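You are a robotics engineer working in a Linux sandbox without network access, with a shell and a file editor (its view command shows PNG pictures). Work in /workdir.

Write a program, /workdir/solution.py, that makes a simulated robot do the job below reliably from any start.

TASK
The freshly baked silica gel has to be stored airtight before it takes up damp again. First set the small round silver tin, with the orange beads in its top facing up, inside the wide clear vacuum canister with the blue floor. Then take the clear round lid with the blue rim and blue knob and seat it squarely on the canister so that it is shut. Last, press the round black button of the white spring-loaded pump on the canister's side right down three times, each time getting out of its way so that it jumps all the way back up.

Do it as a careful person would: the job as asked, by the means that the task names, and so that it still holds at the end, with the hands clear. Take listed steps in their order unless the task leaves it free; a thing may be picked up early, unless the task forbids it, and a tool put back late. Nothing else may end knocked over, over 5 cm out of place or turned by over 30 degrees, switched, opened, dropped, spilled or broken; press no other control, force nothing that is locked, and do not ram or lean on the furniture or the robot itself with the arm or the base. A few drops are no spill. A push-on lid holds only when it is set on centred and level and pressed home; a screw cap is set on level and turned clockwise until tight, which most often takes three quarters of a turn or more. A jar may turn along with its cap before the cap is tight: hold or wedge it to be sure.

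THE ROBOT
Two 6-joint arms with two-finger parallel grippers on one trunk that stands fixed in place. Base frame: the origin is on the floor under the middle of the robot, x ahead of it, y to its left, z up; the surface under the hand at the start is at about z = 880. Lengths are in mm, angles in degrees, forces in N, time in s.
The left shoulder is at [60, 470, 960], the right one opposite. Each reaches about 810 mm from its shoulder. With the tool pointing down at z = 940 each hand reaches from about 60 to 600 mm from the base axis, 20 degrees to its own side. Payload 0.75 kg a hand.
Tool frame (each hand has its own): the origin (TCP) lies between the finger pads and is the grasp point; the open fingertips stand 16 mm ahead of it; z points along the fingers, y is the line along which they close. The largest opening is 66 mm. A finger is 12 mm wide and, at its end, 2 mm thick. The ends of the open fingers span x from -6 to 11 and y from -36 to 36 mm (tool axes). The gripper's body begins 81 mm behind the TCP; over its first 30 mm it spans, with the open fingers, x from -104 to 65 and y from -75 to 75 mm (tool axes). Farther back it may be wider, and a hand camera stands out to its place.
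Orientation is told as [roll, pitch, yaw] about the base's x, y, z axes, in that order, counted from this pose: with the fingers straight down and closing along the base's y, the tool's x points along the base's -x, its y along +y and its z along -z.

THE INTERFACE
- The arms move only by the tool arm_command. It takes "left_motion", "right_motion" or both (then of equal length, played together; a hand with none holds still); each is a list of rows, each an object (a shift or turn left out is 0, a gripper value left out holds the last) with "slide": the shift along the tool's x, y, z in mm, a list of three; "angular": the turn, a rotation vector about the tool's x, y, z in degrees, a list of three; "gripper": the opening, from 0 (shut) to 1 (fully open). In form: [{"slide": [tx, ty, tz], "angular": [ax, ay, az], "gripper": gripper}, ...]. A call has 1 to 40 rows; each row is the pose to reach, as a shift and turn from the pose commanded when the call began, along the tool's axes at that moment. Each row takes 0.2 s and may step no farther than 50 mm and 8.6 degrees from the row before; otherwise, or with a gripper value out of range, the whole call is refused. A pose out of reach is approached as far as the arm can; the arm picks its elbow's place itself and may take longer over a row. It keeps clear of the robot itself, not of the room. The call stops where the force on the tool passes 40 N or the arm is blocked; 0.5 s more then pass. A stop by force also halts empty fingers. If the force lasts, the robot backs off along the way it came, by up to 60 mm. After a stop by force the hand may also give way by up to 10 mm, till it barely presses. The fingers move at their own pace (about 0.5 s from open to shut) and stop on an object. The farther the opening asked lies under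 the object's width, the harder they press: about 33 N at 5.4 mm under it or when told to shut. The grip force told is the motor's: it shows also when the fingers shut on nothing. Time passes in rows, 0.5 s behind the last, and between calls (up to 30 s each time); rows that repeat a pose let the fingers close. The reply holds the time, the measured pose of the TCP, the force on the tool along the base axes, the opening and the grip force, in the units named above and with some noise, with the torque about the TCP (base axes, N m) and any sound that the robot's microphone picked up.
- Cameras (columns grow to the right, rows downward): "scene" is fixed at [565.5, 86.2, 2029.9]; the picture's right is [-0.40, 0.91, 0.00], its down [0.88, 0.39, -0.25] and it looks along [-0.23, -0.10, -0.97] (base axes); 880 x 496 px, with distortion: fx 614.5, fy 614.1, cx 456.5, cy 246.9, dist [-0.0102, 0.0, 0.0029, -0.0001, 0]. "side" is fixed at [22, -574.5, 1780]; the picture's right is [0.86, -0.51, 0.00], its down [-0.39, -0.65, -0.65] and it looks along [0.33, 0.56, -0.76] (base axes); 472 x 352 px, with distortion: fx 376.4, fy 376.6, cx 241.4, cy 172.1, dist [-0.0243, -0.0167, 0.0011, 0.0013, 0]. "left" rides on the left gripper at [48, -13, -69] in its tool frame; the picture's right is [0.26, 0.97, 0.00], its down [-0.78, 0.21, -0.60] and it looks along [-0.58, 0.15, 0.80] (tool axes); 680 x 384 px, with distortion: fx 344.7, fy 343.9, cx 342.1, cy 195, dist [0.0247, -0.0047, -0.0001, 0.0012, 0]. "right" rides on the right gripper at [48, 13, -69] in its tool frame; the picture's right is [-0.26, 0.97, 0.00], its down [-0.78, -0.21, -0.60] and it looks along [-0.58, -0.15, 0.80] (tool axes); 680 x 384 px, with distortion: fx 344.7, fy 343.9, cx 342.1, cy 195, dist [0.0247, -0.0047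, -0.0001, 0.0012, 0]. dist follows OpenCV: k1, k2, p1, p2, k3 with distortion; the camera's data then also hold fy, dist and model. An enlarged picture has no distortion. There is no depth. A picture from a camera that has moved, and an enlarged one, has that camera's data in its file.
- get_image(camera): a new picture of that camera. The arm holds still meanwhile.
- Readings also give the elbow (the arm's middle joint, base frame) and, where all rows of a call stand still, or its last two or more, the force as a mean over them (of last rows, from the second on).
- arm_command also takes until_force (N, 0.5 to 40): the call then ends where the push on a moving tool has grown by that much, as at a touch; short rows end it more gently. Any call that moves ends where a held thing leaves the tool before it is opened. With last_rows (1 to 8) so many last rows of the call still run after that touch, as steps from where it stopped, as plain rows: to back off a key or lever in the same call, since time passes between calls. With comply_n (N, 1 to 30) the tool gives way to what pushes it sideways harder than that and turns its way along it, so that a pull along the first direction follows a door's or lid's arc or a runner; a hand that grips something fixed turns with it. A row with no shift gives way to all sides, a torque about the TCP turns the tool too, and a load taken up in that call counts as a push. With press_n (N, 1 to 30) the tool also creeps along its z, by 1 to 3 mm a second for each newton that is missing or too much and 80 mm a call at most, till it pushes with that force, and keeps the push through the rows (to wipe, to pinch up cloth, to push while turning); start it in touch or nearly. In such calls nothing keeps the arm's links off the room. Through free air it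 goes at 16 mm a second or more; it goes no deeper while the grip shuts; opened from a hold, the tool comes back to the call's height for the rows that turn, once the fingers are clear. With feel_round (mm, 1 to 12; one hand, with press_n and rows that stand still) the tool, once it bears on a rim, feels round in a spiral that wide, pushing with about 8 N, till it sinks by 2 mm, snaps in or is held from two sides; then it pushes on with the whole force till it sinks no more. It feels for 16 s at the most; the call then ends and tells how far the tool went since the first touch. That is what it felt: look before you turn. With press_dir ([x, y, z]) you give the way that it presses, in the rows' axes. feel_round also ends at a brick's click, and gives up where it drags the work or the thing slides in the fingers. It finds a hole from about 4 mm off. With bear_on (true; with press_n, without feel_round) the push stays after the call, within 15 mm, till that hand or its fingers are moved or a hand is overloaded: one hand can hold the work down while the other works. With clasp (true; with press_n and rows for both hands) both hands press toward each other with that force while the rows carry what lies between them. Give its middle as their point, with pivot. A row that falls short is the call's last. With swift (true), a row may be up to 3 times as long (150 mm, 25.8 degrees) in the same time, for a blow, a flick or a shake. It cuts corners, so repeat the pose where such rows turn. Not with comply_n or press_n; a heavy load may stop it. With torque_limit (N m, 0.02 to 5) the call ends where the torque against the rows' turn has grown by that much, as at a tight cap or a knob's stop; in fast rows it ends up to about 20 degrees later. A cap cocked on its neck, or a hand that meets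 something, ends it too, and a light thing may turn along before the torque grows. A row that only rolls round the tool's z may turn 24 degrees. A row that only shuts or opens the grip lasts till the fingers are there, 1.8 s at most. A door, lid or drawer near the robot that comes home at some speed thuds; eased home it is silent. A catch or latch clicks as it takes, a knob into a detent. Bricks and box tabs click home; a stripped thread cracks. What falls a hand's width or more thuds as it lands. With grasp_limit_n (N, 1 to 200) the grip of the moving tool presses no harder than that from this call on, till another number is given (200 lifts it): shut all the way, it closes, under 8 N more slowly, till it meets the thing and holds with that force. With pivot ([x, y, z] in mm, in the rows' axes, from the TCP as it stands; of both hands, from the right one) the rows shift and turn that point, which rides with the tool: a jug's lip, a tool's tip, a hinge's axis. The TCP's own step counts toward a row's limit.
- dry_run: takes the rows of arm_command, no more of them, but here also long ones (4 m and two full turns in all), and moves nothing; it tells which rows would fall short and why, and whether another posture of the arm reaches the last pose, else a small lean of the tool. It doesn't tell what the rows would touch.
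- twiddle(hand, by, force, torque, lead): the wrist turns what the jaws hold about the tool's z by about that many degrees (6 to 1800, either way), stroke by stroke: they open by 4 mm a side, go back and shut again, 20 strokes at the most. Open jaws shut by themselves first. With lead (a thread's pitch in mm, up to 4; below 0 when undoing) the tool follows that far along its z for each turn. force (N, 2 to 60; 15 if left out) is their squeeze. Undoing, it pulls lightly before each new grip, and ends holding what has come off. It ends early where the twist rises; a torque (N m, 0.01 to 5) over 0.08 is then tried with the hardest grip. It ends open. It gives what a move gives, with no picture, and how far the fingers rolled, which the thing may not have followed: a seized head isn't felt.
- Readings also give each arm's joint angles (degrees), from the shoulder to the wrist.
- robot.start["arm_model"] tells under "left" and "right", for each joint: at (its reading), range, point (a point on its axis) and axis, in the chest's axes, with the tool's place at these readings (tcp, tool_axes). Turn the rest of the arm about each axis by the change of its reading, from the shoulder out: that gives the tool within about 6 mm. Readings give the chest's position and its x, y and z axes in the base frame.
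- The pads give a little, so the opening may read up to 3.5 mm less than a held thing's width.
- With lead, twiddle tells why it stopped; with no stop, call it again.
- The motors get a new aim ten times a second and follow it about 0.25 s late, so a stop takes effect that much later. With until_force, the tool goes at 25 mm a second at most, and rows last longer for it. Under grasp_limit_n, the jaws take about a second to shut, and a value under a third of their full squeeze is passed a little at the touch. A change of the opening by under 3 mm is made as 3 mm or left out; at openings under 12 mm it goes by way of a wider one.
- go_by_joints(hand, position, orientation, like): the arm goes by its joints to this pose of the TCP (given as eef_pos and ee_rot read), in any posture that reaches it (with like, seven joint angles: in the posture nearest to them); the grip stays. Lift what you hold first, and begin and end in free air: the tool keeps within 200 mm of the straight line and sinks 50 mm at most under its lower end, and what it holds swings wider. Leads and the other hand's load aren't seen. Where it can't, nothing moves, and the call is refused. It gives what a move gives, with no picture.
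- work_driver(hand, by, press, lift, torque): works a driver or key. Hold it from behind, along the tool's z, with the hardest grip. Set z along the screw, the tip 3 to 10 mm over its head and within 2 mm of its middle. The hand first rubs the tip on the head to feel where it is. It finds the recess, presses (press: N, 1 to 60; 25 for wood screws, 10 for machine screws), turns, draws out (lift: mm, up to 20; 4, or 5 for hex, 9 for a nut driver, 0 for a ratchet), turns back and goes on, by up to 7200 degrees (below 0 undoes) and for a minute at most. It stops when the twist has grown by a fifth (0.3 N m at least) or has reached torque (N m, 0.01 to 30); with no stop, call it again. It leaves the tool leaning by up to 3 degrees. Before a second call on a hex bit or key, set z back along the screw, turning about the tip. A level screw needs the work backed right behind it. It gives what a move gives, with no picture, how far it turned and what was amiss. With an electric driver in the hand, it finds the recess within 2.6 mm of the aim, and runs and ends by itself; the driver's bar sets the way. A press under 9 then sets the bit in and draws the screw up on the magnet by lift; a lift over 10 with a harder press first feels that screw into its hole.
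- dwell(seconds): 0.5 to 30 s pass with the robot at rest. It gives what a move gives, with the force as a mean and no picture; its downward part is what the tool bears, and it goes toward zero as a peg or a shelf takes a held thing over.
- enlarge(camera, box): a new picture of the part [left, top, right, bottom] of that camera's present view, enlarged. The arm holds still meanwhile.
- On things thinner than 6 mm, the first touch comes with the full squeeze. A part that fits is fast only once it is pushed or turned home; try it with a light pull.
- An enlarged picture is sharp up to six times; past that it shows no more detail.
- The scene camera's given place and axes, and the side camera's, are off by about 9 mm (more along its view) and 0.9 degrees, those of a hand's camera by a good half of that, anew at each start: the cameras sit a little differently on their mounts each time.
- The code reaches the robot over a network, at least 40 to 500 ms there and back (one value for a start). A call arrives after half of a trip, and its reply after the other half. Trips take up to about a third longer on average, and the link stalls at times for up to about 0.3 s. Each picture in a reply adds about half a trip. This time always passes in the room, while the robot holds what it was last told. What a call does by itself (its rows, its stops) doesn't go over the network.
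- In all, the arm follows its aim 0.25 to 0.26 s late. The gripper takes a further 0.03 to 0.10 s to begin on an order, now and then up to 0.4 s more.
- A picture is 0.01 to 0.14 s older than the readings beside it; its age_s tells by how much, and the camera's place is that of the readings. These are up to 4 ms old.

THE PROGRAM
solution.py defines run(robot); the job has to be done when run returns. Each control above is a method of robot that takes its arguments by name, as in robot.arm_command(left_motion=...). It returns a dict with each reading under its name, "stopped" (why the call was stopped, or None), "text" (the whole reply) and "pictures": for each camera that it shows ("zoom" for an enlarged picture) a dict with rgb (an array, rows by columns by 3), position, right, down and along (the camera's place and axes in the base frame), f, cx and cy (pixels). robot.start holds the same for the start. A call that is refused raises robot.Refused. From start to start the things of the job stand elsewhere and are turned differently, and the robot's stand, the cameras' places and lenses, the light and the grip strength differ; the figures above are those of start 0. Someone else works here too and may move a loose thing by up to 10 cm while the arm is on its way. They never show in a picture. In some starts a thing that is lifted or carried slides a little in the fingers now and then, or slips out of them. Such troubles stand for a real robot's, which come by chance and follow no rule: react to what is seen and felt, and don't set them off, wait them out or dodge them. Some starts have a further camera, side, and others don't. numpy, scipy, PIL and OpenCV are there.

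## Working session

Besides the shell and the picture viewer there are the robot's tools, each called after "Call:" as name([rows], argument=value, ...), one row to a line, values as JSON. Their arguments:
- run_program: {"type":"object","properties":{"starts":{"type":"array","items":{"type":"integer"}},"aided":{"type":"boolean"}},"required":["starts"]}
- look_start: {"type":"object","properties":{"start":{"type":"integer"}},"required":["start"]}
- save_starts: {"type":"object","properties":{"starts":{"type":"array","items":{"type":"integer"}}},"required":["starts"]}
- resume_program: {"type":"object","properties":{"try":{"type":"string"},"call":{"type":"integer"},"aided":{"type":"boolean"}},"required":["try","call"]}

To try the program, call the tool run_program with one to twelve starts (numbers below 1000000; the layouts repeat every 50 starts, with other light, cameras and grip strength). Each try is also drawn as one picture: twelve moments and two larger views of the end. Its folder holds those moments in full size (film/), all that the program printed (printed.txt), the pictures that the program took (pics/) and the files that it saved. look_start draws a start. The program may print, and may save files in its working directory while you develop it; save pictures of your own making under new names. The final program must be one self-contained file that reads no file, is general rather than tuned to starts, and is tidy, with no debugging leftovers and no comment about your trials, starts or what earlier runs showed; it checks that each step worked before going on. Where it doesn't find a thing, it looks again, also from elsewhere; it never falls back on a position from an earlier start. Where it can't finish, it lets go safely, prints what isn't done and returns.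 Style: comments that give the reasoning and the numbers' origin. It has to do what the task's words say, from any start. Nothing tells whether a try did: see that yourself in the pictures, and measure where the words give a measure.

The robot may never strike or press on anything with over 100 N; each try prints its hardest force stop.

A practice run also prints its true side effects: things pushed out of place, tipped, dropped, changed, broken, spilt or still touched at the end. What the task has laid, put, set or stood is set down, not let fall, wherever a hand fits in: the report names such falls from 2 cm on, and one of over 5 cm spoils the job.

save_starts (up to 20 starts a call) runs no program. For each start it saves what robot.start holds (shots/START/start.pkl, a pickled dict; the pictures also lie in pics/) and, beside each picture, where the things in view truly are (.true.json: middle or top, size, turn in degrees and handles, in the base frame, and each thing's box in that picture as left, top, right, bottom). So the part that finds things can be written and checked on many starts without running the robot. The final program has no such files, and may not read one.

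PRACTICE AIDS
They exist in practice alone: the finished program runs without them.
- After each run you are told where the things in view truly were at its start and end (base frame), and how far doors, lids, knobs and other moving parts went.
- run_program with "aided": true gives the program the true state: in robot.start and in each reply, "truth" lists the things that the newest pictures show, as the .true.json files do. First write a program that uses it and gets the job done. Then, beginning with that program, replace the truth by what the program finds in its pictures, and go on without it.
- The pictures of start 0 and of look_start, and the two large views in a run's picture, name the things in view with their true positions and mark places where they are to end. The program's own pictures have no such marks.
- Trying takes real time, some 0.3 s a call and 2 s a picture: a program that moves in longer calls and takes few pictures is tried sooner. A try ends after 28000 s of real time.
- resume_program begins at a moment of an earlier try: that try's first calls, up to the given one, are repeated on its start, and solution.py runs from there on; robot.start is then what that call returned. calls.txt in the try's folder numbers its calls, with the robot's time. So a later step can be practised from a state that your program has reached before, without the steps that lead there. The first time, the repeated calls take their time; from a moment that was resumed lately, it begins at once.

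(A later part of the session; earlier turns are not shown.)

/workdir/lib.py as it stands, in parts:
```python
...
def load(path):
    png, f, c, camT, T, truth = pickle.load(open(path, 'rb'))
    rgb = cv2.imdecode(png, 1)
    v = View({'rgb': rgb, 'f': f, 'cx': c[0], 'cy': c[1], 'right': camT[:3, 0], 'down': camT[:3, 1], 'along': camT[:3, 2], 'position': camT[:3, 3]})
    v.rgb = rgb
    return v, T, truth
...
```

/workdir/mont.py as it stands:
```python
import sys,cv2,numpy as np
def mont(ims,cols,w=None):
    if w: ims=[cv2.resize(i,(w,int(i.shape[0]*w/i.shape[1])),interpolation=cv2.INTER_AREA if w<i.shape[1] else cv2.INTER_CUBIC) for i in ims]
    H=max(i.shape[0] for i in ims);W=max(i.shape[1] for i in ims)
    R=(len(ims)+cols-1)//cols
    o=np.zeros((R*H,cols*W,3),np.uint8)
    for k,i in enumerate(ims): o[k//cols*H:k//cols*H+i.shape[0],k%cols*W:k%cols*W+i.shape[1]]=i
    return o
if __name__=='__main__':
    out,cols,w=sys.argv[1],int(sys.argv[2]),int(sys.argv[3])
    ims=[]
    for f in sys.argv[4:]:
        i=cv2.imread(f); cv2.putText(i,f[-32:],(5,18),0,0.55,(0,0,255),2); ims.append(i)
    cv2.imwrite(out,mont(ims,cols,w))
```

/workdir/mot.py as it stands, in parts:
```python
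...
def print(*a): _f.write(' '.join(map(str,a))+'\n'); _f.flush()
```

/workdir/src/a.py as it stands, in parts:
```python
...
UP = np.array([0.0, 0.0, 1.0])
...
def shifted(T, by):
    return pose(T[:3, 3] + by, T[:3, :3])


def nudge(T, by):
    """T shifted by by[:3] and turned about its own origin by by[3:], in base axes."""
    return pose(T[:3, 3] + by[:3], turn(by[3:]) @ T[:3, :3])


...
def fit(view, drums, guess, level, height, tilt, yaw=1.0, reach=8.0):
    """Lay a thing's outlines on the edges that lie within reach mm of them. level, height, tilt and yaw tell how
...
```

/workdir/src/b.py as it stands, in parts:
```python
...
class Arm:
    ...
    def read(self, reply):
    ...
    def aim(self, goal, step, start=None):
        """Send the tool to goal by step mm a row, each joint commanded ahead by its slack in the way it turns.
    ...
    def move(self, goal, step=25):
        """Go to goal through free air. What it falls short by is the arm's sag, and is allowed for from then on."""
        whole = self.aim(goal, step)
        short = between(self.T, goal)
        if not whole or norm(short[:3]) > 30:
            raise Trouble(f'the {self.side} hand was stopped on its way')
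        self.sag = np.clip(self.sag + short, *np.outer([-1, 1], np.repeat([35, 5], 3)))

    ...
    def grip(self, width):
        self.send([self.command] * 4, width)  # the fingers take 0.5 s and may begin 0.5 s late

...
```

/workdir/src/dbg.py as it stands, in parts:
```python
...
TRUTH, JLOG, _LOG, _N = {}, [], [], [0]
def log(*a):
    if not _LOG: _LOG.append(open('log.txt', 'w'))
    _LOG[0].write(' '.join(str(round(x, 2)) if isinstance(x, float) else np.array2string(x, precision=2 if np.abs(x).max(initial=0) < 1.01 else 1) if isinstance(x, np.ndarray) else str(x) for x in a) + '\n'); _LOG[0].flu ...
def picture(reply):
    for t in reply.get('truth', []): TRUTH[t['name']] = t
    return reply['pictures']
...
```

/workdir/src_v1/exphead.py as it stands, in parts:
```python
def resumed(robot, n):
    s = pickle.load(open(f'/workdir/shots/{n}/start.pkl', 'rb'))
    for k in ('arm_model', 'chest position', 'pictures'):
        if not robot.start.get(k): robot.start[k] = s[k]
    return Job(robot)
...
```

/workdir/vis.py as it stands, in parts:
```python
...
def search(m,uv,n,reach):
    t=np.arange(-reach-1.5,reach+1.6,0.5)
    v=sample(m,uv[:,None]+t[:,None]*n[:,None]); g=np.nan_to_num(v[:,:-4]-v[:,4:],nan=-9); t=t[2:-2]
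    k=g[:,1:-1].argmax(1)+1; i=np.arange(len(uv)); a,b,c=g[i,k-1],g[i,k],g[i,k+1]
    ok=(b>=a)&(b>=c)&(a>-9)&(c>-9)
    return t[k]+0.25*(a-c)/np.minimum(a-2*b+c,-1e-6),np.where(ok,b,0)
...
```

```bash
cd /workdir && sed -n '/===== seat_lid/,$p' runs/021_start4/log.txt | cut -c1-170 | head -60
```

```text
===== seat_lid
  fit18 pump S [489.8  60.4 879.5] [ 0.39 -0.52  0.13] [1. 1.] true [490.0, 60.0, 886.0]
sighting [451.5 357.5 880. ] 1.0
  fit19 lid S [453.8 354.  902.8] [ 0.76  0.35 -0.  ] [0.95 1.   0.97] true [450.0, 350.0, 898.0] 0
off seat [-35.1 293.9 -63.4]
lid tilt 33
  l [ 358  382 1085] err [-1.2  0.4  1.3] [0.2 0.3 0.2] sag [-1 -2  5] F [0 2 8] w 66.0  
  l [ 358  382 1053] err [ 0.  -0.1 -1.1] [ 0.1 -0.1  0.1] sag [ 0 -2  3] F [0 0 6] w 66.0  
left mount [ 7.9  0.5 -0.9 -0.8  0.5  0.2] 0.89
  fit20 lid H [445.4 349.7 877.3] [-0.5  1.3 -0. ] [0.37 0.42 0.86] true [450.0, 350.0, 898.0] 0
  l [403 364 968] err [-1.5 -2.9  1.2] [ 0.1  0.  -0.1] sag [ 0 -2  4] F [0 2 7] w 66.0  
  fit21 lid H [448.  352.2 877.4] [-0.2  1.2 -0. ] [0.27 0.42 0.86] true [450.0, 350.0, 898.0] 0
  l [424 360 937] err [0.4 0.8 0.5] [-0.1  0.1  0.3] sag [2 1 3] F [-10   4   0] w 66.0  
  fit22 lid H [448.5 352.4 877.7] [-0.2  1.3 -0. ] [0.17 0.3  0.81] true [450.0, 350.0, 898.0] 0
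  l [448 353 912] err [-0.8 -0.7 -0.8] [ 0.   0.  -0.2] sag [1 0 3] F [-11   5   1] w 66.0  
  fit23 lid H [448.3 353.6 878.3] [-0.1  1.4 -0. ] [0.07 0.1  0.5 ] true [450.0, 350.0, 898.0] 0
  l [448 353 912] err [ 0.  -1.7 -0.7] [ 0.1 -0.  -0.3] sag [2 1 4] F [-11   4   4] w 38.8  
  l [ 448  351 1085] err [ 0.6  0.3 -5. ] [0.4 0.8 0. ] sag [2 1 4] F [  1  -1 -12] w 38.8  
  l [ 495   82 1085] err [ 1.5  0.9 -4. ] [ 0.9 -0.2  0.3] sag [1 0 9] F [-19  16 -12] w 38.8  
  l [ 495   82 1058] err [-0.  -1.1 -2.3] [ 0.1  0.3 -0.2] sag [ 0 -1 13] F [ 20 -18   5] w 38.8  
bare 0 86
  l [ 493   77 1013] err [-1.8  0.5  2. ] [-0.1 -0.3 -0.2] sag [ 0  0 15] F [ 3 -2  5] w 38.8  
bare 0 86
  l [487  58 985] err [ 4.2  4.9 15.7] [-1.1 -1.2  0.7] sag [ 2  0 13] F [-4  7 10] w 38.8  
  l [487  58 959] err [ 8.8 -1.8 40. ] [-3.  -3.5  0.4] sag [-3 -5 -3] F [ 3  3 33] w 38.8  HEARD snap
TROUBLE something is in the way under the left hand
  l [ 496   56 1085] err [ -1.8  -4.1 -35. ] [ 3.5  2.6 -1.4] sag [-3 -5 -3] F [-22  22 -23] w 38.8  
TROUBLE the left hand was stopped on its way
  l [ 494   52 1085] err [ -1.4  -3.  -41. ] [ 3.8  2.9 -1.3] sag [-3 -5 -3] F [ 2 -2 -1] w 38.8 stopped in row 3 (left hand): the force on the tool passed its limit a 
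TROUBLE the left hand was stopped on its way
  l [ 492   49 1085] err [ -2.   -5.5 -47.6] [ 3.   2.2 -0.9] sag [-3 -5 -3] F [ 6 -7 -1] w 39.0 stopped in row 4 (left hand): the force on the tool passed its limit a 
TROUBLE the left hand was stopped on its way
  l [ 484   50 1085] err [  1.5  -6.9 -53.2] [ 2.   1.4 -0.6] sag [-3 -5 -3] F [ 5 -6  2] w 39.0 stopped in row 3 (left hand): the force on the tool passed its limit a 
TROUBLE the left hand was stopped on its way
  l [ 475   54 1085] err [ -1.2  -2.7 -29.8] [ 2.5  1.5 -0.6] sag [-3 -5 -3] F [ 3 -3 -3] w 38.8 stopped in row 4 (left hand): the force on the tool passed its limit a 
TROUBLE the left hand was stopped on its way
  l [ 465   61 1085] err [  3.1  -8.4 -33. ] [ 1.6  1.1 -0.5] sag [-3 -5 -3] F [ 2 -3 -4] w 38.8 stopped in row 3 (left hand): the force on the tool passed its limit a 
TROUBLE the left hand was stopped on its way
  l [ 457   64 1085] err [  9.4  -9.3 -38.6] [ 1.2  0.9 -0.2] sag [-3 -5 -3] F [-3  2 -4] w 38.8 stopped in row 2 (left hand): the force on the tool passed its limit a 
TROUBLE the left hand was stopped on its way
  l [ 453   68 1085] err [ -0.3  -7.8 -30.6] [ 2.5  1.8 -0.5] sag [-3 -5 -3] F [  2   0 -22] w 38.8  
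TROUBLE the left hand was stopped on its way
  l [ 441   73 1085] err [  2.3  -8.1 -30.3] [ 2.2  1.7 -0.4] sag [-3 -5 -3] F [ 13 -13 -13] w 38.8  
  l [ 431   78 1085] err [  1.4  -7.2 -29.4] [ 2.6  1.8 -0.5] sag [-3 -5 -3] F [  3  -2 -21] w 38.8  
END [472.0, 37.0, 930.0] 18 [419.0, 103.0, 945.0] [430.0, 74.0, 1038.0] 18
```

View /workdir/runs/021_start4/film.png

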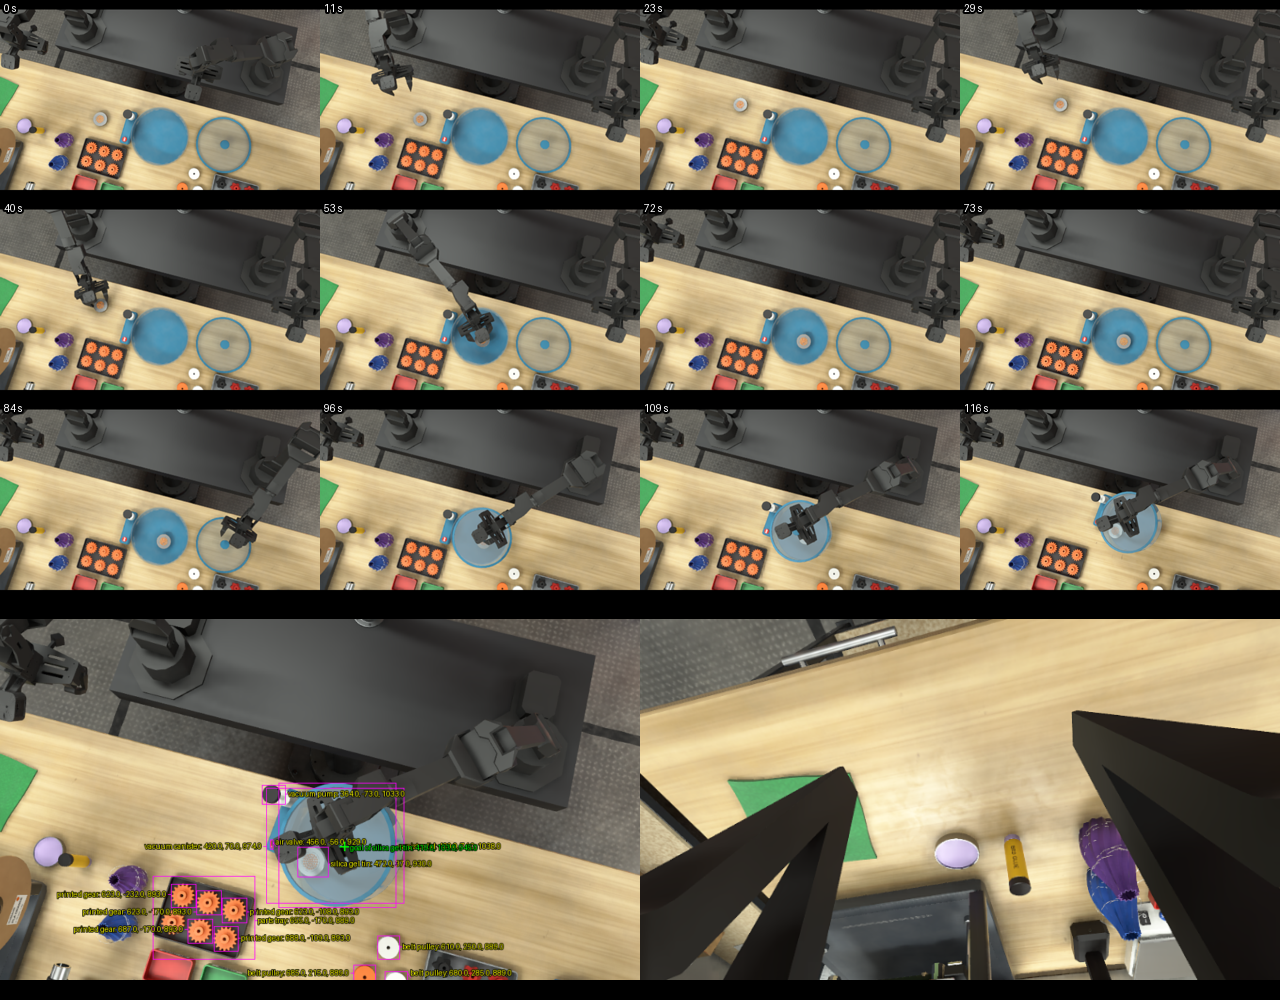

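```bash
cd /workdir && head -8 runs/021_start4/log.txt | cut -c1-150; grep -E "shift|can S" runs/021_start4/log.txt | cut -c1-150; echo; head -14 runs/021_start7/log.txt | cut -c1-150; echo; grep -E "off seat" runs/021_start*/log.txt | awk '{print}' | cut -c1-80; python3 mont.py v/m.png 2 680 runs/021_start4/fit_019_lid.jpg runs/021_start4/fit_002_can.jpg runs/021_start7/fit_002_can.jpg runs/021_start7/fit_004_can.jpg
```

```text
===== store_tin
  l [ 290  475 1160] err [ 1.   1.8 -4.7] [-0.9  0.4 -0.2] sag [0 0 0] F [ 2 -1  7] w 66.0  
sighting [539. -87. 880.] 0.96222717
  fit1 pump S [483.6  63.6 880.6] [-0.    0.    0.26] [1. 1.] true [490.0, 60.0, 886.0]
  fit2 can S [484.4  62.2 870.7] [ 0.25 -0.48  0.12] [0.55 0.37 1.   1.  ] true [490.0, 60.0, 886.0]
  r [ 373  -78 1125] err [ 0.   2.2 -8.1] [-1.3  0.3 -0.1] sag [0 0 0] F [-16 -21 -16] w 66.0  
right mount [-0.7  0.4  1.9 -0.  -0.6 -0.5] 0.92
  fit3 can H [482.7  70.4 883.8] [ 2.7  2.  -0.3] [0.71 0.48 1.   0.33] true [490.0, 60.0, 886.0]
  fit2 can S [484.4  62.2 870.7] [ 0.25 -0.48  0.12] [0.55 0.37 1.   1.  ] true [490.0, 60.0, 886.0]
shift [ 5.5 -1.9  9.3] level [489.9  60.2 881.2]
  fit9 can S [490.   60.3 879.4] [ 0.34 -0.48  0.08] [0.6  0.35 1.   1.  ] true [490.0, 60.0, 886.0]
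  fit17 can S [490.1  60.4 879.5] [ 0.39 -0.52  0.05] [0.57 0.35 1.   1.  ] true [490.0, 60.0, 886.0]

===== store_tin
  r [ 290 -475 1160] err [-0.4 -2.1 -2.4] [ 1.   0.3 -0.2] sag [0 0 0] F [10  1 11] w 66.0  
  l [ 290  475 1160] err [-0.5  3.4 -1.3] [-0.8  0.5  0.1] sag [0 0 0] F [10 -1 10] w 66.0  
sighting [ 556.5 -115.   880. ] 0.93258315
  fit1 pump S [498.8  34.3 882.6] [-0.    0.    0.94] [0.97 1.  ] true [490.0, 10.0, 886.0]
  fit2 can S [502.2  36.5 887.7] [ 1.4  0.1 -0.4] [0.84 0.77 0.97 1.  ] true [490.0, 10.0, 886.0]
  r [ 390  -92 1125] err [ 1.1  4.  -5.7] [-2.   0.9  0.3] sag [0 2 2] F [-11 -13 -10] w 66.0  
right mount [-0.8  2.2 -2.8  0.2  0.5  0.5] 0.94
  fit3 can H [527.2  42.9 881.8] [ 0.5  2.8 -1.6] [0.51 0.38 0.06 0.08] true [490.0, 10.0, 886.0]
  fit4 can H [525.5  43.4 883. ] [-0.8  2.6 -2.2] [0.53 0.45 0.03 0.  ] true [490.0, 10.0, 886.0]
bare 0 86
TROUBLE the right hand doesn't see the canister
  r [ 290 -475 1160] err [ 0.  -5.5  5.4] [ 1.9 -0.9 -0.3] sag [-1 -2  8] F [12  0  8] w 66.0  
sighting [ 556.5 -115.   880. ] 0.9323333

runs/021_start17/log.txt:off seat [-40.6 289.1 -83. ]
runs/021_start17/log.txt:off seat [-0.3 -0.4  1.5]
runs/021_start2/log.txt:off seat [-41.1 289.5 -82.4]
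runs/021_start2/log.txt:off seat [-0.4  0.3  1.7]
runs/021_start20/log.txt:off seat [-39.2 290.  -81.6]
runs/021_start20/log.txt:off seat [0.  0.2 1.3]
runs/021_start28/log.txt:off seat [-40.1 289.8 -84.3]
runs/021_start28/log.txt:off seat [-0.02 -0.21  0.49]
runs/021_start3/log.txt:off seat [-39.6 289.6 -84. ]
runs/021_start3/log.txt:off seat [-0.02 -0.2   0.66]
runs/021_start30/log.txt:off seat [-39.7 289.5 -83.4]
runs/021_start30/log.txt:off seat [-0.05 -0.18  0.37]
runs/021_start33/log.txt:off seat [-38.8 290.  -81.5]
runs/021_start33/log.txt:off seat [ 0.3 -0.2  1.3]
runs/021_start38/log.txt:off seat [-14.6 361.5 -83.4]
runs/021_start38/log.txt:off seat [0.3 0.2 1.2]
runs/021_start4/log.txt:off seat [-35.1 293.9 -63.4]
runs/021_start5/log.txt:off seat [-38.7 290.1 -81.7]
runs/021_start5/log.txt:off seat [ 0.21 -0.19  0.82]
runs/021_start6/log.txt:off seat [-39.4 289.9 -82.7]
runs/021_start6/log.txt:off seat [0.09 0.03 0.76]
```

View /workdir/v/m.png

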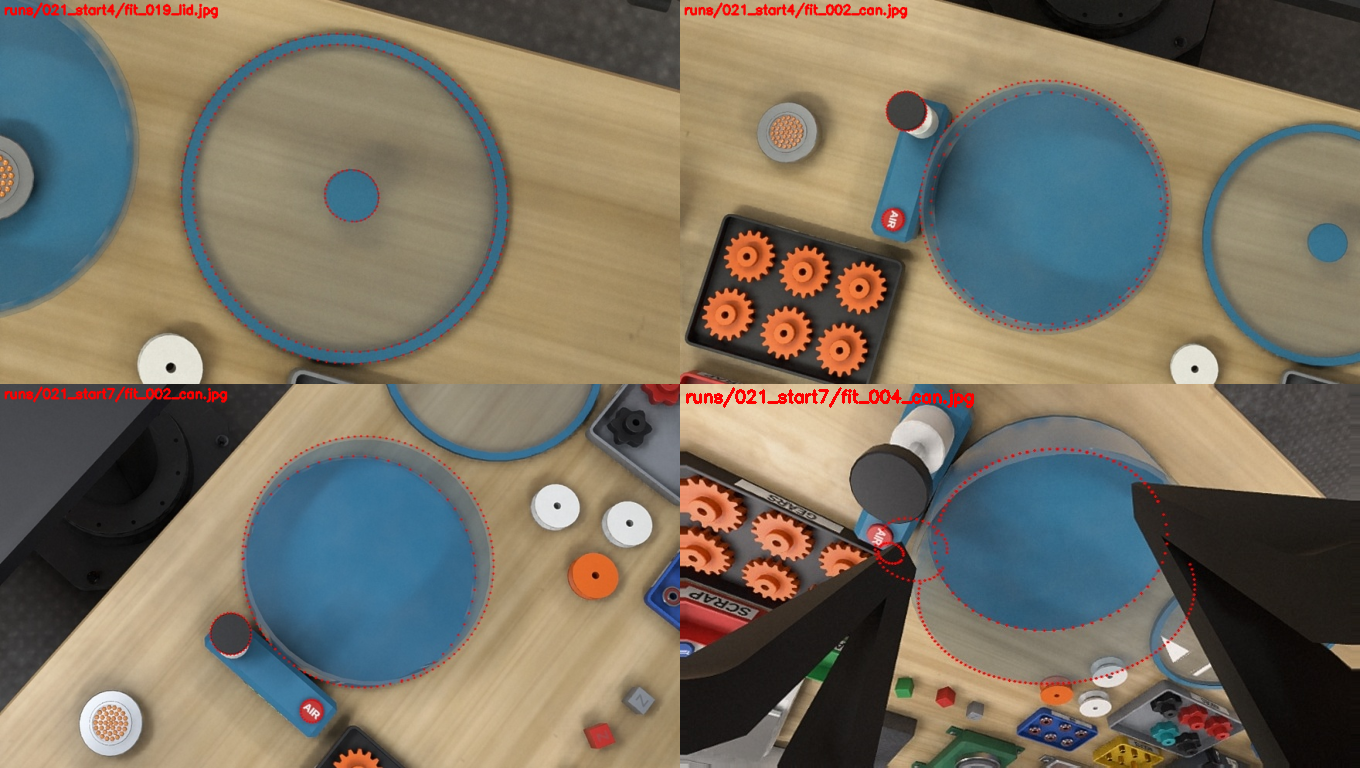

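```bash
cd /workdir && sed -n '1,/===== seat_lid/p' runs/021_start3/log.txt | grep -vE "^bare|pump S" | cut -c1-150
```

```text
===== store_tin
  r [ 290 -475 1160] err [ 0.2 -2.6 -2.4] [ 1.   0.5 -0.1] sag [0 0 0] F [11  0 10] w 66.0  
  l [ 290  475 1160] err [ 1.   2.4 -4.5] [-1.   0.6  0.2] sag [0 0 0] F [ 1 -1  7] w 66.0  
sighting [ 556.5 -101.   880. ] 0.9530926
  fit2 can S [502.2  49.7 877.3] [-0.22  0.25 -0.26] [0.81 0.47 1.   1.  ] true [490.0, 60.0, 886.0]
  r [ 385  -88 1125] err [ 0.3  3.5 -2.6] [-1.7  0.4 -0.1] sag [0 3 2] F [-14 -18 -14] w 66.0  
right mount [ 0.1  1.2 -5.3 -0.2 -0.   0. ] 0.91
  fit3 can H [473.3  74.5 883.8] [2.5 1.9 2.9] [0.64 0.38 0.94 0.83] true [490.0, 60.0, 886.0]
  fit4 can H [473.3  74.5 883.7] [2.5 1.9 2.9] [0.65 0.38 0.94 0.83] true [490.0, 60.0, 886.0]
shift [-12.5   9.1   2.7] level [489.6  58.8 880.4]
sighting [ 350.  -230.5  880. ] 1.0
swing 0.0 20.0
  r [ 279 -289 1085] err [-1.5 -2.1  4.4] [ 1.2 -0.6  0.3] sag [-1 -1  5] F [7 8 7] w 66.0  
  r [ 279 -289 1008] err [-0.8  0.7  0.3] [-0.3 -0.1  0.2] sag [1 1 1] F [-1 -2  8] w 66.0  
  fit5 tin H [ 349.  -219.   885.5] [ 3.2  0.2 -0. ] [1. 0.] true [352.0, -226.0, 891.0] 0
  r [ 301 -263  961] err [ 0.6 -0.8  0.3] [ 0.  -0.2 -0.5] sag [2 1 0] F [-2  0  9] w 66.0  
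  fit6 tin H [ 349.6 -220.8  885.4] [3.3 0.2 0. ] [0.   0.04] true [366.0, -285.0, 891.0] 0
TROUBLE the tin isn't where it was
  r [ 302 -264 1085] err [ 1.1 -0.9 -0.6] [ 0.1 -0.2 -0. ] sag [1 1 0] F [ 1  2 -9] w 66.0  
  r [ 290 -475 1160] err [ 0.3  0.5 -1.4] [0.6 0.1 0.4] sag [0 2 1] F [ -9   1 -12] w 66.0  
sighting [546.  -90.5 880. ] 0.9758259
  fit8 can S [489.6  58.8 880. ] [-0.2   0.23 -0.26] [0.81 0.52 1.   1.  ] true [490.0, 60.0, 886.0]
sighting [ 360.5 -290.   880. ] 1.0
swing 0.0 20.0
  r [ 282 -337 1085] err [-1.4  0.2  1.3] [-0.2  0.   0.1] sag [0 2 2] F [9 3 7] w 66.0  
  r [ 282 -337 1008] err [-0.3  0.8  0.1] [-0.1  0.  -0.3] sag [1 2 1] F [-3 -1  7] w 66.0  
  fit9 tin H [ 363.9 -277.7  884.5] [ 2.2 -0.8 -0. ] [1. 0.] true [366.0, -285.0, 891.0] 0
  r [ 310 -313  960] err [-0.1  1.3  0.3] [-0.2  0.1  0.1] sag [1 1 1] F [-1  2  8] w 66.0  
  fit10 tin H [ 366.5 -283.6  885.1] [ 2.1 -1.  -0. ] [1. 0.] true [366.0, -285.0, 891.0] 0
  r [ 317 -315  936] err [ 0.4 -0.9  0. ] [ 0.1  0.  -0.1] sag [ 1 -1  0] F [-1  0  8] w 66.0  
  fit11 tin H [ 367.9 -285.9  885.8] [ 2.2 -1.1 -0. ] [1. 0.] true [366.0, -285.0, 891.0] 0
  r [ 320 -315  912] err [-0.4  0.6 -0.5] [-0.1  0.1 -0.1] sag [1 0 0] F [-1  0  8] w 66.0  
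  fit12 tin H [ 368.6 -288.1  886.1] [ 2.3 -1.5 -0. ] [1. 0.] true [366.0, -285.0, 891.0] 0
  r [ 341 -306  912] err [ 1.1 -0.1  0.8] [ 0.1 -0.1  0.2] sag [1 0 1] F [-10  -6   1] w 66.0  
  fit13 tin H [ 368.7 -288.2  885.9] [ 2.2 -1.1 -0. ] [0.99 0.  ] true [366.0, -285.0, 891.0] 0
  r [ 362 -293  913] err [-0.8  0.2 -0.6] [ 0.  -0.2 -0. ] sag [0 0 0] F [-9 -7 -1] w 66.0  
  fit14 tin H [ 371.1 -286.5  885.5] [ 2.1 -1.  -0. ] [0.71 0.  ] true [368.0, -284.0, 891.0] 0
  r [ 362 -293  913] err [-1.2  1.9 -0. ] [-0.2  0.2  0.3] sag [1 0 1] F [-9 -2  0] w 64.8  
way in 35 0 [16 16  0] 19.51
  r [ 361 -291 1085] err [ 0.9 -0.9 -1.8] [-0.3  0.6  0.1] sag [1 0 1] F [ 4  1 -9] w 64.8  
  r [ 462   24 1085] err [ 0.3  1.8 -5. ] [-1.   0.2 -0.1] sag [0 0 2] F [-18 -23 -12] w 64.8  
  r [ 480   47 1025] err [ 1.6  0.7 -1.3] [ 0.4 -0.4  0.1] sag [ 0 -1  7] F [6 8 7] w 64.8  
  r [489  57 990] err [-1.2 -0.7  0.5] [-0.1  0.1  0.1] sag [-2 -2  9] F [-11 -15  -1] w 64.8  
  r [494  63 965] err [-0.7 -0.2 -2. ] [-0.1  0.3 -0.1] sag [-1 -1  8] F [-21 -25  -6] w 64.8  
  r [498  68 940] err [-0.7 -1.2 -1.6] [-0.3 -0.1 -0.2] sag [ 0 -1 10] F [4 5 6] w 64.8  
  r [498  68 906] err [ 3.1  1.1 14.1] [ 1.1 -1.   0. ] sag [ 1  0 12] F [15 19 16] w 65.1  
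  r [501  70 920] err [-0.1 -0.2  0.2] [0.  0.  0.1] sag [ 1  0 12] F [-1  0  5] w 65.1  
  r [501  70 920] err [ 0.1 -0.4 -0.2] [0.1 0.1 0.1] sag [ 1  0 12] F [0 1 4] w 66.0  
  r [498  68 940] err [ 0.5 -0.2  0.5] [-0.  -0.2  0.2] sag [ 1  0 12] F [-22 -26  -4] w 66.0  
  r [494  63 965] err [ 0.5  1.6 -0.8] [-0.   0.3  0.2] sag [ 0  0 12] F [ 0  2 -8] w 66.0  
  r [489  57 990] err [-1.3 -1.5 -3. ] [-0.7  0.6  0.1] sag [ 0 -1 12] F [-16 -19  -8] w 66.0 stopped in row 4 (right hand): the force on the tool pas
TROUBLE the right hand was stopped on its way
  r [ 460   22 1085] err [ 0.9 -1.4  3.9] [ 0.2 -0.6 -0.1] sag [ 0 -1 12] F [ 2  3 -8] w 66.0  
  r [ 290 -475 1160] err [-2.4 -4.1  4.3] [ 2.  -0.7 -0.3] sag [-1  0  8] F [ 2  0 -8] w 66.0  
sighting [546.  -90.5 880. ] 0.97411025
  fit16 can S [489.7  58.8 880.1] [-0.22  0.21 -0.25] [0.81 0.48 1.   1.  ] true [490.0, 60.0, 886.0]
sighting [612.5 508.  880. ] 0.6037328
swing 0.0 20.0
  r [ 373   85 1085] err [-0.9  4.4 -3.7] [-2.1  0.3  0.4] sag [1 4 4] F [ -8 -12  -4] w 66.0  
  r [ 391  116 1008] err [ 3.6 -1.   0.5] [-0.   0.2 -0.4] sag [2 0 8] F [2 4 6] w 66.0  
  fit17 tin H [605.6 535.3 881.5] [ 0.57 -0.58  0.  ] [0.31 0.14] true [401.0, 123.0, 982.0] 0
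TROUBLE the right hand can't reach [574. 481. 958.]
  r [ 376   83 1085] err [ 0.6  0.9 -2.1] [ 0.   0.1 -0. ] sag [-1  1  7] F [ 2  4 -8] w 66.0  
  r [ 290 -475 1160] err [-4.2 -2.9  5.2] [ 2.3 -0.4  0.3] sag [-2  0  9] F [ -9   2 -12] w 66.0  
sighting [546.  -90.5 880. ] 0.97429246
  fit19 can S [489.7  58.9 880.1] [-0.2   0.23 -0.26] [0.81 0.52 1.   1.  ] true [490.0, 60.0, 886.0]
sighting [619.5 441.5 880. ] 0.6003041
swing 0.0 20.0
  r [ 393   73 1085] err [ 1.3  2.8 -2.9] [-2.1  0.2  0. ] sag [2 3 4] F [ -7 -14  -5] w 66.0  HEARD thud
  r [ 412  104 1008] err [ 1.  -0.5 -0.8] [-0.   0.1 -0.1] sag [1 0 7] F [-2 -1  4] w 66.0  
  fit20 tin H [600.3 459.1 881.9] [-1.2 -0.3 -0. ] [0.28 0.18] true [335.0, -276.0, 891.0] 0
TROUBLE the right hand can't reach [568. 408. 961.]
  r [ 394   72 1085] err [ 1.3 -0.5  2.2] [ 0.3 -0.2 -0.1] sag [0 0 8] F [ 1  1 -8] w 66.0  
  r [ 290 -475 1160] err [-3.  -2.8  1.7] [ 1.8 -0.2  0.2] sag [-1  1  6] F [ -9   1 -11] w 66.0  
sighting [546.  -90.5 880. ] 0.97473
  fit22 can S [489.7  58.8 880. ] [-0.21  0.22 -0.25] [0.81 0.48 1.   1.  ] true [490.0, 60.0, 886.0]
sighting [ 329.  -279.5  880. ] 0.96456933
swing 0.0 20.0
  r [ 254 -333 1085] err [-0.4  1.2  2.7] [-0.4 -0.2 -0.1] sag [2 4 4] F [8 4 8] w 66.0  
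  r [ 254 -333 1008] err [0.9 1.3 0.8] [-0.  -0.1 -0.1] sag [2 2 1] F [-4  0  7] w 66.0  
  fit23 tin H [ 331.6 -267.5  884.7] [ 2.5 -0.5 -0. ] [0.93 0.  ] true [335.0, -276.0, 891.0] 0
  r [ 280 -307  960] err [ 0.4 -0.1 -0.1] [-0.4 -0.1  0. ] sag [1 1 1] F [-1  0  8] w 66.0  
  fit24 tin H [ 334.8 -273.4  885.2] [ 2.4 -0.7 -0. ] [0.89 0.  ] true [335.0, -276.0, 891.0] 0
  r [ 288 -308  936] err [-0.2  1.1  0.1] [-0.2  0.2  0. ] sag [1 1 1] F [-2  0  9] w 66.0  
  fit25 tin H [ 336.4 -275.7  886. ] [ 2.4 -0.8 -0. ] [0.89 0.  ] true [335.0, -276.0, 891.0] 0
  r [ 291 -309  912] err [0.3 0.6 0.3] [ 0.4 -0.  -0.2] sag [1 0 1] F [ 0 -1  8] w 66.0  
  fit26 tin H [ 337.8 -277.8  886.6] [ 2.6 -1.5 -0. ] [0.88 0.  ] true [335.0, -276.0, 891.0] 0
  r [ 311 -297  913] err [0.6 0.5 0.2] [-0.   0.2  0.4] sag [1 0 0] F [-10  -5   2] w 66.0  
  fit27 tin H [ 337.6 -278.2  885.9] [ 2.4 -1.2 -0. ] [0.88 0.  ] true [335.0, -276.0, 891.0] 0
  r [ 331 -283  913] err [-0.2  0.8 -0.1] [ 0.  -0.2  0.2] sag [ 0 -1  0] F [-9 -8  2] w 66.0  
  fit28 tin H [ 337.1 -277.9  885.7] [ 2.1 -0.9 -0. ] [0.62 0.  ] true [335.0, -276.0, 891.0] 0
  r [ 331 -283  913] err [0.2 1.8 0.3] [ 0.  -0.2  0.2] sag [ 0 -2  0] F [-9 -5  0] w 64.2  
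way in 35 0 [16 16  0] 21.28
  r [ 332 -282 1085] err [-1.9 -3.2 -0.5] [-0.4  0.2 -0. ] sag [ 0 -2  0] F [ 3  2 -9] w 64.2  
  r [ 463   24 1085] err [ 1.5  1.8 -6.9] [-1.1  0.6 -0.4] sag [2 2 1] F [-18 -23 -12] w 63.9  
  r [ 481   46 1025] err [ 0.8 -1.3 -1.7] [-0.1  0.2 -0.3] sag [1 0 8] F [-17 -20  -7] w 63.9  
  r [490  56 990] err [0.8 2.4 8.4] [ 0.8 -0.8  0.3] sag [0 1 9] F [-1 -1  4] w 63.9  
  r [495  63 965] err [-1.4 -0.5 -4.3] [-0.3  0.3 -0. ] sag [-1 -1  1] F [3 4 6] w 63.9  
  r [499  68 940] err [ 1.8 -1.3 -0.8] [-0.3  0.1 -0.1] sag [ 1 -1  5] F [-21 -24  -3] w 63.9  
  r [502  71 906] err [ 3.8  1.8 19.5] [ 1.6 -1.3 -0.3] sag [-1  0  6] F [15 16 18] w 63.9  
  r [505  73 926] err [0.2 0.3 0.1] [ 0.2 -0.3  0.1] sag [-1  0  6] F [-2 -5  4] w 63.9  
  r [505  73 926] err [-1.8  0.  -7.2] [-0.2  0.2 -0. ] sag [-1  0  6] F [8 8 5] w 66.0  
  r [499  68 940] err [-1.1  0.9  2.5] [ 0.5 -0.1  0.3] sag [-1  0  6] F [ 8 10 -3] w 66.0  
  r [495  63 965] err [ 0.7 -0.6  1.7] [ 0.  -0.3 -0.2] sag [0 0 4] F [-3 -4 -7] w 66.0  
  r [490  56 990] err [ 0.5 -0.1 -5.5] [-0.6  0.6 -0.2] sag [-1  0  2] F [ 1  1 -8] w 66.0  
  r [ 481   46 1025] err [-1.1  0.8 -1.5] [0.1 0.1 0.4] sag [-1  0  7] F [22 27  5] w 66.0  
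  r [ 462   25 1085] err [-0.5  0.3  7.2] [ 0.5 -0.6 -0. ] sag [ 0 -1  9] F [24 27 12] w 66.0  
  r [ 290 -475 1160] err [-2.  -5.1 -2.3] [ 1.6 -0.6 -0.3] sag [ 0 -1  2] F [ 3  0 -5] w 66.0  
sighting [546.  -90.5 880. ] 0.97512627
  fit30 can S [489.7  58.8 880.2] [-0.23  0.23 -0.25] [0.81 0.48 1.   1.  ] true [490.0, 60.0, 886.0]
sighting [500.5  74.  880. ] 1.0
===== seat_lid
```

```bash
cd /workdir && python3 - <<'E'
import json,glob
t=json.load(open(glob.glob('shots/3/pics/*scene.true.json')[0]))
for x in (t if isinstance(t,list) else t.get('things',t)):
    if any(k in x['name'] for k in ('tin','canister','pump')): print({k:v for k,v in x.items() if k!='box'})
E
for d in runs/02[01]_start*; do echo -n "$d: "; grep -E "^  r .* w 6[0-5]\.[0-9]" $d/log.txt | awk '{for(i=1;i<=NF;i++) if($i=="w") printf "%s ", $(i+1)}'; echo; done; ls runs/021_start3/pics | head -60; cat runs/021_start3/calls.txt | sed -n 40,62p | cut -c1-150
```

```text
{'name': 'silica gel tin', 'centre': [352.0, -226.0, 891.0], 'size': [66.0, 66.0, 22.0], 'yaw': 165.0, 'tilt': 0, 'foot_top_z': [880.0, 902.0]}
{'name': 'vacuum canister inside', 'top': [490.0, 60.0, 886.0], 'size': [224.0, 224.0], 'yaw': 0.0}
{'name': 'canister lid', 'centre': [450.0, 350.0, 898.0], 'size': [252.0, 252.0, 37.0], 'yaw': 90.0, 'tilt': 0, 'foot_top_z': [880.0, 917.0], 'handles': [[450.0, 350.0, 911.0]]}
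{'name': 'vacuum canister', 'centre': [490.0, 37.0, 922.0], 'size': [252.0, 298.0, 85.0], 'yaw': 0.0, 'tilt': 0, 'foot_top_z': [880.0, 965.0]}
{'name': 'vacuum pump', 'centre': [440.0, -90.0, 1014.0], 'handles': [[440.0, -90.0, 1027.0]], 'moves': 'slides', 'axis': [0.0, 0.0, -1.0], 'now': -0.0, 'shut_open': [0.0, 45.0]}
runs/020_start19: 64.6 64.6 64.6 64.6 64.6 64.6 64.6 64.4 64.4 65.9 65.9 65.9 
runs/020_start22: 64.4 64.4 64.4 64.4 64.4 64.4 64.4 64.4 64.4 
runs/020_start8: 63.9 63.9 63.9 63.9 63.9 63.9 63.9 63.9 63.9 
runs/021_start17: 63.8 63.6 63.6 63.6 63.6 63.6 63.6 63.6 63.6 65.6 65.6 
runs/021_start2: 64.3 64.3 64.3 64.3 64.3 64.3 64.3 64.2 64.2 65.8 65.8 65.8 
runs/021_start20: 63.9 63.9 63.9 63.9 63.9 63.9 63.9 64.2 63.9 
runs/021_start28: 64.2 64.2 63.9 63.9 63.9 63.9 63.9 63.9 63.9 63.9 65.4 65.4 
runs/021_start3: 64.8 64.8 64.8 64.8 64.8 64.8 64.8 65.1 65.1 64.2 64.2 63.9 63.9 63.9 63.9 63.9 63.9 63.9 
runs/021_start30: 64.4 64.4 64.4 64.4 64.4 64.4 64.4 64.2 64.1 64.1 
runs/021_start33: 65.9 65.9 65.9 65.9 65.9 65.9 65.9 65.9 65.9 63.7 63.7 63.7 63.7 63.7 63.7 63.7 63.7 63.7 63.7 63.7 63.7 63.7 63.7 63.7 63.7 63.7 65.9 65.9 65.9 65.9 65.9 65.9 65.9 65.9 65.9 65.9 65.6 65.6 
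runs/021_start38: 64.3 64.3 64.3 64.3 64.3 64.3 64.3 64.3 64.3 
runs/021_start4: 64.5 63.8 63.8 63.8 63.8 63.8 63.8 64.0 64.0 
runs/021_start5: 64.3 64.3 64.3 64.3 64.3 64.3 64.3 64.3 64.3 
runs/021_start6: 63.8 63.8 63.8 63.8 63.8 63.8 63.8 63.8 63.8 
runs/021_start7: 
000_left.json
000_left.png
000_right.json
000_right.png
000_scene.json
000_scene.png
000_side.json
000_side.png
004_scene.json
004_scene.png
005_zoom.json
005_zoom.png
007_right.json
007_right.png
008_right.json
008_right.png
009_zoom.json
009_zoom.png
013_right.json
013_right.png
015_right.json
015_right.png
019_scene.json
019_scene.png
020_zoom.json
020_zoom.png
024_right.json
024_right.png
026_right.json
026_right.png
028_right.json
028_right.png
031_right.json
031_right.png
033_right.json
033_right.png
035_right.json
035_right.png
040_zoom.json
040_zoom.png
043_zoom.json
043_zoom.png
045_zoom.json
045_zoom.png
047_zoom.json
047_zoom.png
060_scene.json
060_scene.png
061_zoom.json
061_zoom.png
065_right.json
065_right.png
069_scene.json
069_scene.png
070_zoom.json
070_zoom.png
074_right.json
074_right.png
078_scene.json
078_scene.png
40 50.7 s enlarge
41 52.0 s arm_command
42 54.0 s arm_command
43 55.0 s arm_command
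44 56.5 s arm_command
45 57.7 s arm_command
46 59.1 s arm_command
47 61.0 s arm_command
48 63.1 s arm_command
49 67.1 s arm_command
50 67.2 s get_image
51 67.5 s enlarge
52 72.3 s arm_command
53 74.2 s arm_command
54 74.3 s get_image
55 76.2 s arm_command
56 80.5 s arm_command
57 80.6 s get_image
58 80.8 s enlarge
59 85.7 s arm_command
60 87.5 s arm_command
61 87.6 s get_image
62 89.5 s arm_command
```

```bash
cd /workdir && cat lib.py; python3 mont.py v/m.png 2 680 runs/021_start3/fit_014_tin.jpg runs/021_start3/fit_017_tin.jpg runs/021_start3/fit_028_tin.jpg runs/021_start3/fit_016_can.jpg
```

```text
import pickle, glob, sys, time
import numpy as np, cv2
exec(''.join(l for f in ('a', 'b', 'c') for l in open(f'/workdir/src/{f}.py') if not l.rstrip().endswith('# DEBUG')))
np.set_printoptions(precision=2, suppress=True, linewidth=200)
def load(path):
    png, f, c, camT, T, truth = pickle.load(open(path, 'rb'))
    rgb = cv2.imdecode(png, 1)
    v = View({'rgb': rgb, 'f': f, 'cx': c[0], 'cy': c[1], 'right': camT[:3, 0], 'down': camT[:3, 1], 'along': camT[:3, 2], 'position': camT[:3, 3]})
    v.rgb = rgb
    return v, T, truth
def draw(v, T, drums, scale=1):
    im = cv2.resize(v.rgb[..., ::-1].copy(), None, fx=scale, fy=scale, interpolation=cv2.INTER_CUBIC)
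    for d in drums:
        for u in outline(v, T, d)[1]:
            u = (u + 0.5) * scale - 0.5
            if np.abs(u).max() < 5000: cv2.circle(im, (int(u[0] * 8), int(u[1] * 8)), 6, (0, 0, 255), -1, cv2.LINE_AA, 3)
    return im
```

View /workdir/v/m.png

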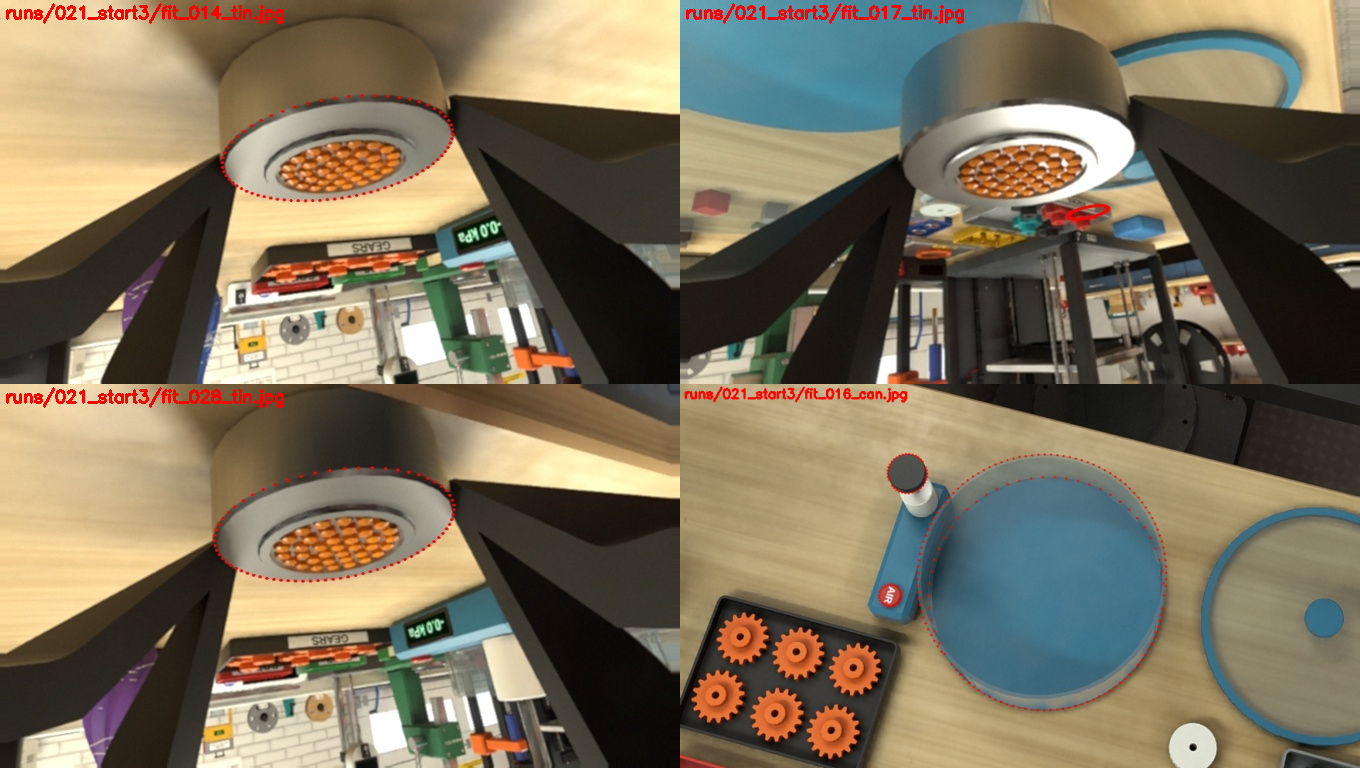

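```bash
cd /workdir && cat src/exphead.py; sed -n 28,48p runs/021_start3/calls.txt | tr '\n' ';'; echo; python3 - <<'E'
import re,glob,pickle,numpy as np
from lib import *
for d in sorted(glob.glob('runs/02[01]_start*')):
    L=open(d+'/log.txt').read().split('\n')
    for i,l in enumerate(L):
        if l.startswith('way in') and 'tin H' in L[i-2]:
            n=int(re.search(r'fit(\d+)',L[i-2]).group(1))
            v,T,tr=load(f'{d}/fit_{n:03d}_tin.pkl')
            w=float(re.search(r' w ([\d.]+)',L[i-1]).group(1)); w2=float(re.search(r' w ([\d.]+)',L[i+2]).group(1))
            al=v.T[:3,:3]@np.array([-0.256,0.967,0])*0
            # tool axes from the nominal mount
            axes=np.array([[-0.256,-0.776,-0.577],[0.967,-0.205,-0.153],[0,-0.597,0.803]])
            Rt=v.T[:3,:3]@axes.T
            az=np.degrees(np.arctan2(Rt[1,1],Rt[0,1]))
            a=az-tr['silica gel tin']['yaw']
            print(d[5:],w,w2,'rel',round(a%22.5,1),round(a%15,1),round(a%30,1),round(a%18,1))
E
```

```text
def resumed(robot, n):
    s = pickle.load(open(f'/workdir/shots/{n}/start.pkl', 'rb'))
    for k in ('arm_model', 'chest position', 'pictures'):
        if not robot.start.get(k): robot.start[k] = s[k]
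    return Job(robot)
def tell(robot, cam='scene'):
    r = robot.get_image(camera=cam); picture(r)
    log('   lid', TRUTH['canister lid']['centre'], TRUTH['canister lid'].get('tilt'), 'can', TRUTH['vacuum canister inside']['top'])
28 34.9 s get_image;29 36.4 s arm_command;30 36.5 s get_image;31 38.2 s arm_command;32 41.5 s arm_command;33 45.1 s arm_command;34 45.2 s enlarge;35 47.3 s arm_command;36 47.4 s enlarge;37 48.9 s arm_command;38 49.0 s enlarge;39 50.5 s arm_command;40 50.7 s enlarge;41 52.0 s arm_command;42 54.0 s arm_command;43 55.0 s arm_command;44 56.5 s arm_command;45 57.7 s arm_command;46 59.1 s arm_command;47 61.0 s arm_command;48 63.1 s arm_command;
020_start19 64.6 64.6 rel 1.6 9.1 9.1 15.1
020_start22 64.4 64.4 rel 18.6 11.1 11.1 5.1
020_start8 63.9 63.9 rel 13.0 5.5 5.5 17.5
021_start17 63.8 63.6 rel 6.3 13.8 28.8 10.8
021_start2 64.3 64.3 rel 16.5 1.5 16.5 16.5
021_start20 63.9 63.9 rel 16.1 1.1 16.1 16.1
021_start28 64.2 63.9 rel 11.8 4.3 4.3 16.3
021_start3 64.8 64.8 rel 21.5 14.0 14.0 8.0
021_start3 64.2 63.9 rel 12.6 12.6 27.6 3.6
021_start30 64.4 64.4 rel 18.6 3.6 18.6 0.6
021_start33 63.7 63.7 rel 7.9 0.4 0.4 12.4
021_start38 64.3 64.3 rel 4.9 4.9 19.9 13.9
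021_start4 64.5 63.8 rel 19.1 11.6 11.6 5.6
021_start5 64.3 64.3 rel 1.4 1.4 1.4 1.4
021_start6 63.8 63.8 rel 13.1 13.1 28.1 4.1
```

```bash
cd /workdir && cat > e1.py <<'E'

def run(robot):
    job = resumed(robot, 3)
    arm = job.right
    arm.sag = np.array([1, 0, 12., 0, 0, 0])
    arm.command = arm.goal = shifted(arm.T, 12 * UP)
    def tin():
        r = robot.get_image(camera='right'); picture(r)
        t = TRUTH['silica gel tin']; print('tin', t['centre'], t['tilt'], t['yaw'], 'hand', arm.T[:3, 3], arm.width)
    tin()
    T = arm.T
    arm.move(shifted(T, 22 * UP), 12); tin()
    arm.move(T, 8); tin()
    arm.aim(nudge(T, np.array([0, 0, -12, 0, 0, 8.])), 3); tin()
    arm.move(nudge(T, np.array([0, 0, 22, 0, 0, 8.])), 12); tin()
    arm.grip(55); tin()
E
cat src/a.py src/b.py src/c.py src/dbg.py src/exphead.py e1.py > solution.py
```

```text
(no output)
```

Call:
resume_program(try="runs/021_start3", call=43, aided=true)

```text
start 3: the program ran to its end; ended at 63 s after 11 calls; force stops 0; side effects: fresh gel is still touched; picture: runs/022_start3/film.png
truly, at the start (base frame, mm): silica gel tin middle [352.0, -226.0, 891.0], turned 165.0 degrees; vacuum canister inside top [490.0, 60.0, 886.0], turned 0.0 degrees; canister lid middle [450.0, 350.0, 898.0], turned 90.0 degrees; vacuum canister middle [490.0, 37.0, 922.0], turned 0.0 degrees; vacuum pump middle [440.0, -90.0, 1014.0], slid to -0.0 (shut 0.0, open 45.0); air valve middle [545.0, -90.0, 922.0], slid to -0.0 (shut 0.0, open 2.0)
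truly, at the end (base frame, mm): silica gel tin middle [505.0, 77.0, 918.0], turned -166.0 degrees; vacuum canister inside top [490.0, 60.0, 886.0], turned 0.0 degrees; canister lid middle [450.0, 350.0, 898.0], turned 90.0 degrees; vacuum canister middle [490.0, 37.0, 922.0], turned 0.0 degrees; vacuum pump middle [440.0, -90.0, 1014.0], slid to -0.0 (shut 0.0, open 45.0); air valve middle [545.0, -90.0, 922.0], slid to -0.0 (shut 0.0, open 2.0); belt pulley middle [610.0, 250.0, 889.0], turned -79.0 degrees; printed gear middle [623.0, -108.0, 893.0], turned 162.0 degrees; belt pulley middle [685.0, 215.0, 889.0], turned 174.0 degrees; printed gear middle [688.0, -109.0, 893.0], turned 28.0 degrees; assembly bench drawer two middle [485.0, 284.0, 764.0], slid to 0.0 (shut 0.0, open 380.0); printed gear middle [623.0, -170.0, 893.0], turned 75.0 degrees; belt pulley middle [680.0, 285.0, 889.0], turned -147.0 degrees; test cube middle [785.0, 85.0, 890.0], turned 151.0 degrees; parts tray middle [655.0, -170.0, 889.0], turned -90.0 degrees; test cube middle [795.0, 25.0, 890.0], turned 34.0 degrees
truly, parts that move: vacuum pump slides from 0 (shut) to 45 (open) mm: -0 at the start, -0 to -0 on the way, -0 at the end; air valve slides from 0 (shut) to 2 (open) mm: -0 at the start, -0 to -0 on the way, -0 at the end; assembly bench drawer three slides from 0 (shut) to 380 (open) mm: 0 at the start, 0 to 0 on the way, 0 at the end; assembly bench drawer two slides from 0 (shut) to 380 (open) mm: 0 at the start, 0 to 0 on the way, 0 at the end
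tin [507.0, 78.0, 897.0] 0 -174.0 hand [500.7  69.2 919.8] 65.1
tin [508.0, 75.0, 902.0] 1 -174.0 hand [501.6  67.6 924.7] 65.1
tin [508.0, 77.0, 897.0] 0 -174.0 hand [502.5  68.3 919.8] 65.1
tin [508.0, 79.0, 897.0] 0 -166.0 hand [503.   70.2 919.8] 65.1
tin [505.0, 77.0, 918.0] 1 -166.0 hand [499.8  68.6 941. ] 65.1
tin [505.0, 77.0, 918.0] 1 -166.0 hand [500.1  68.5 940.8] 65.1
```

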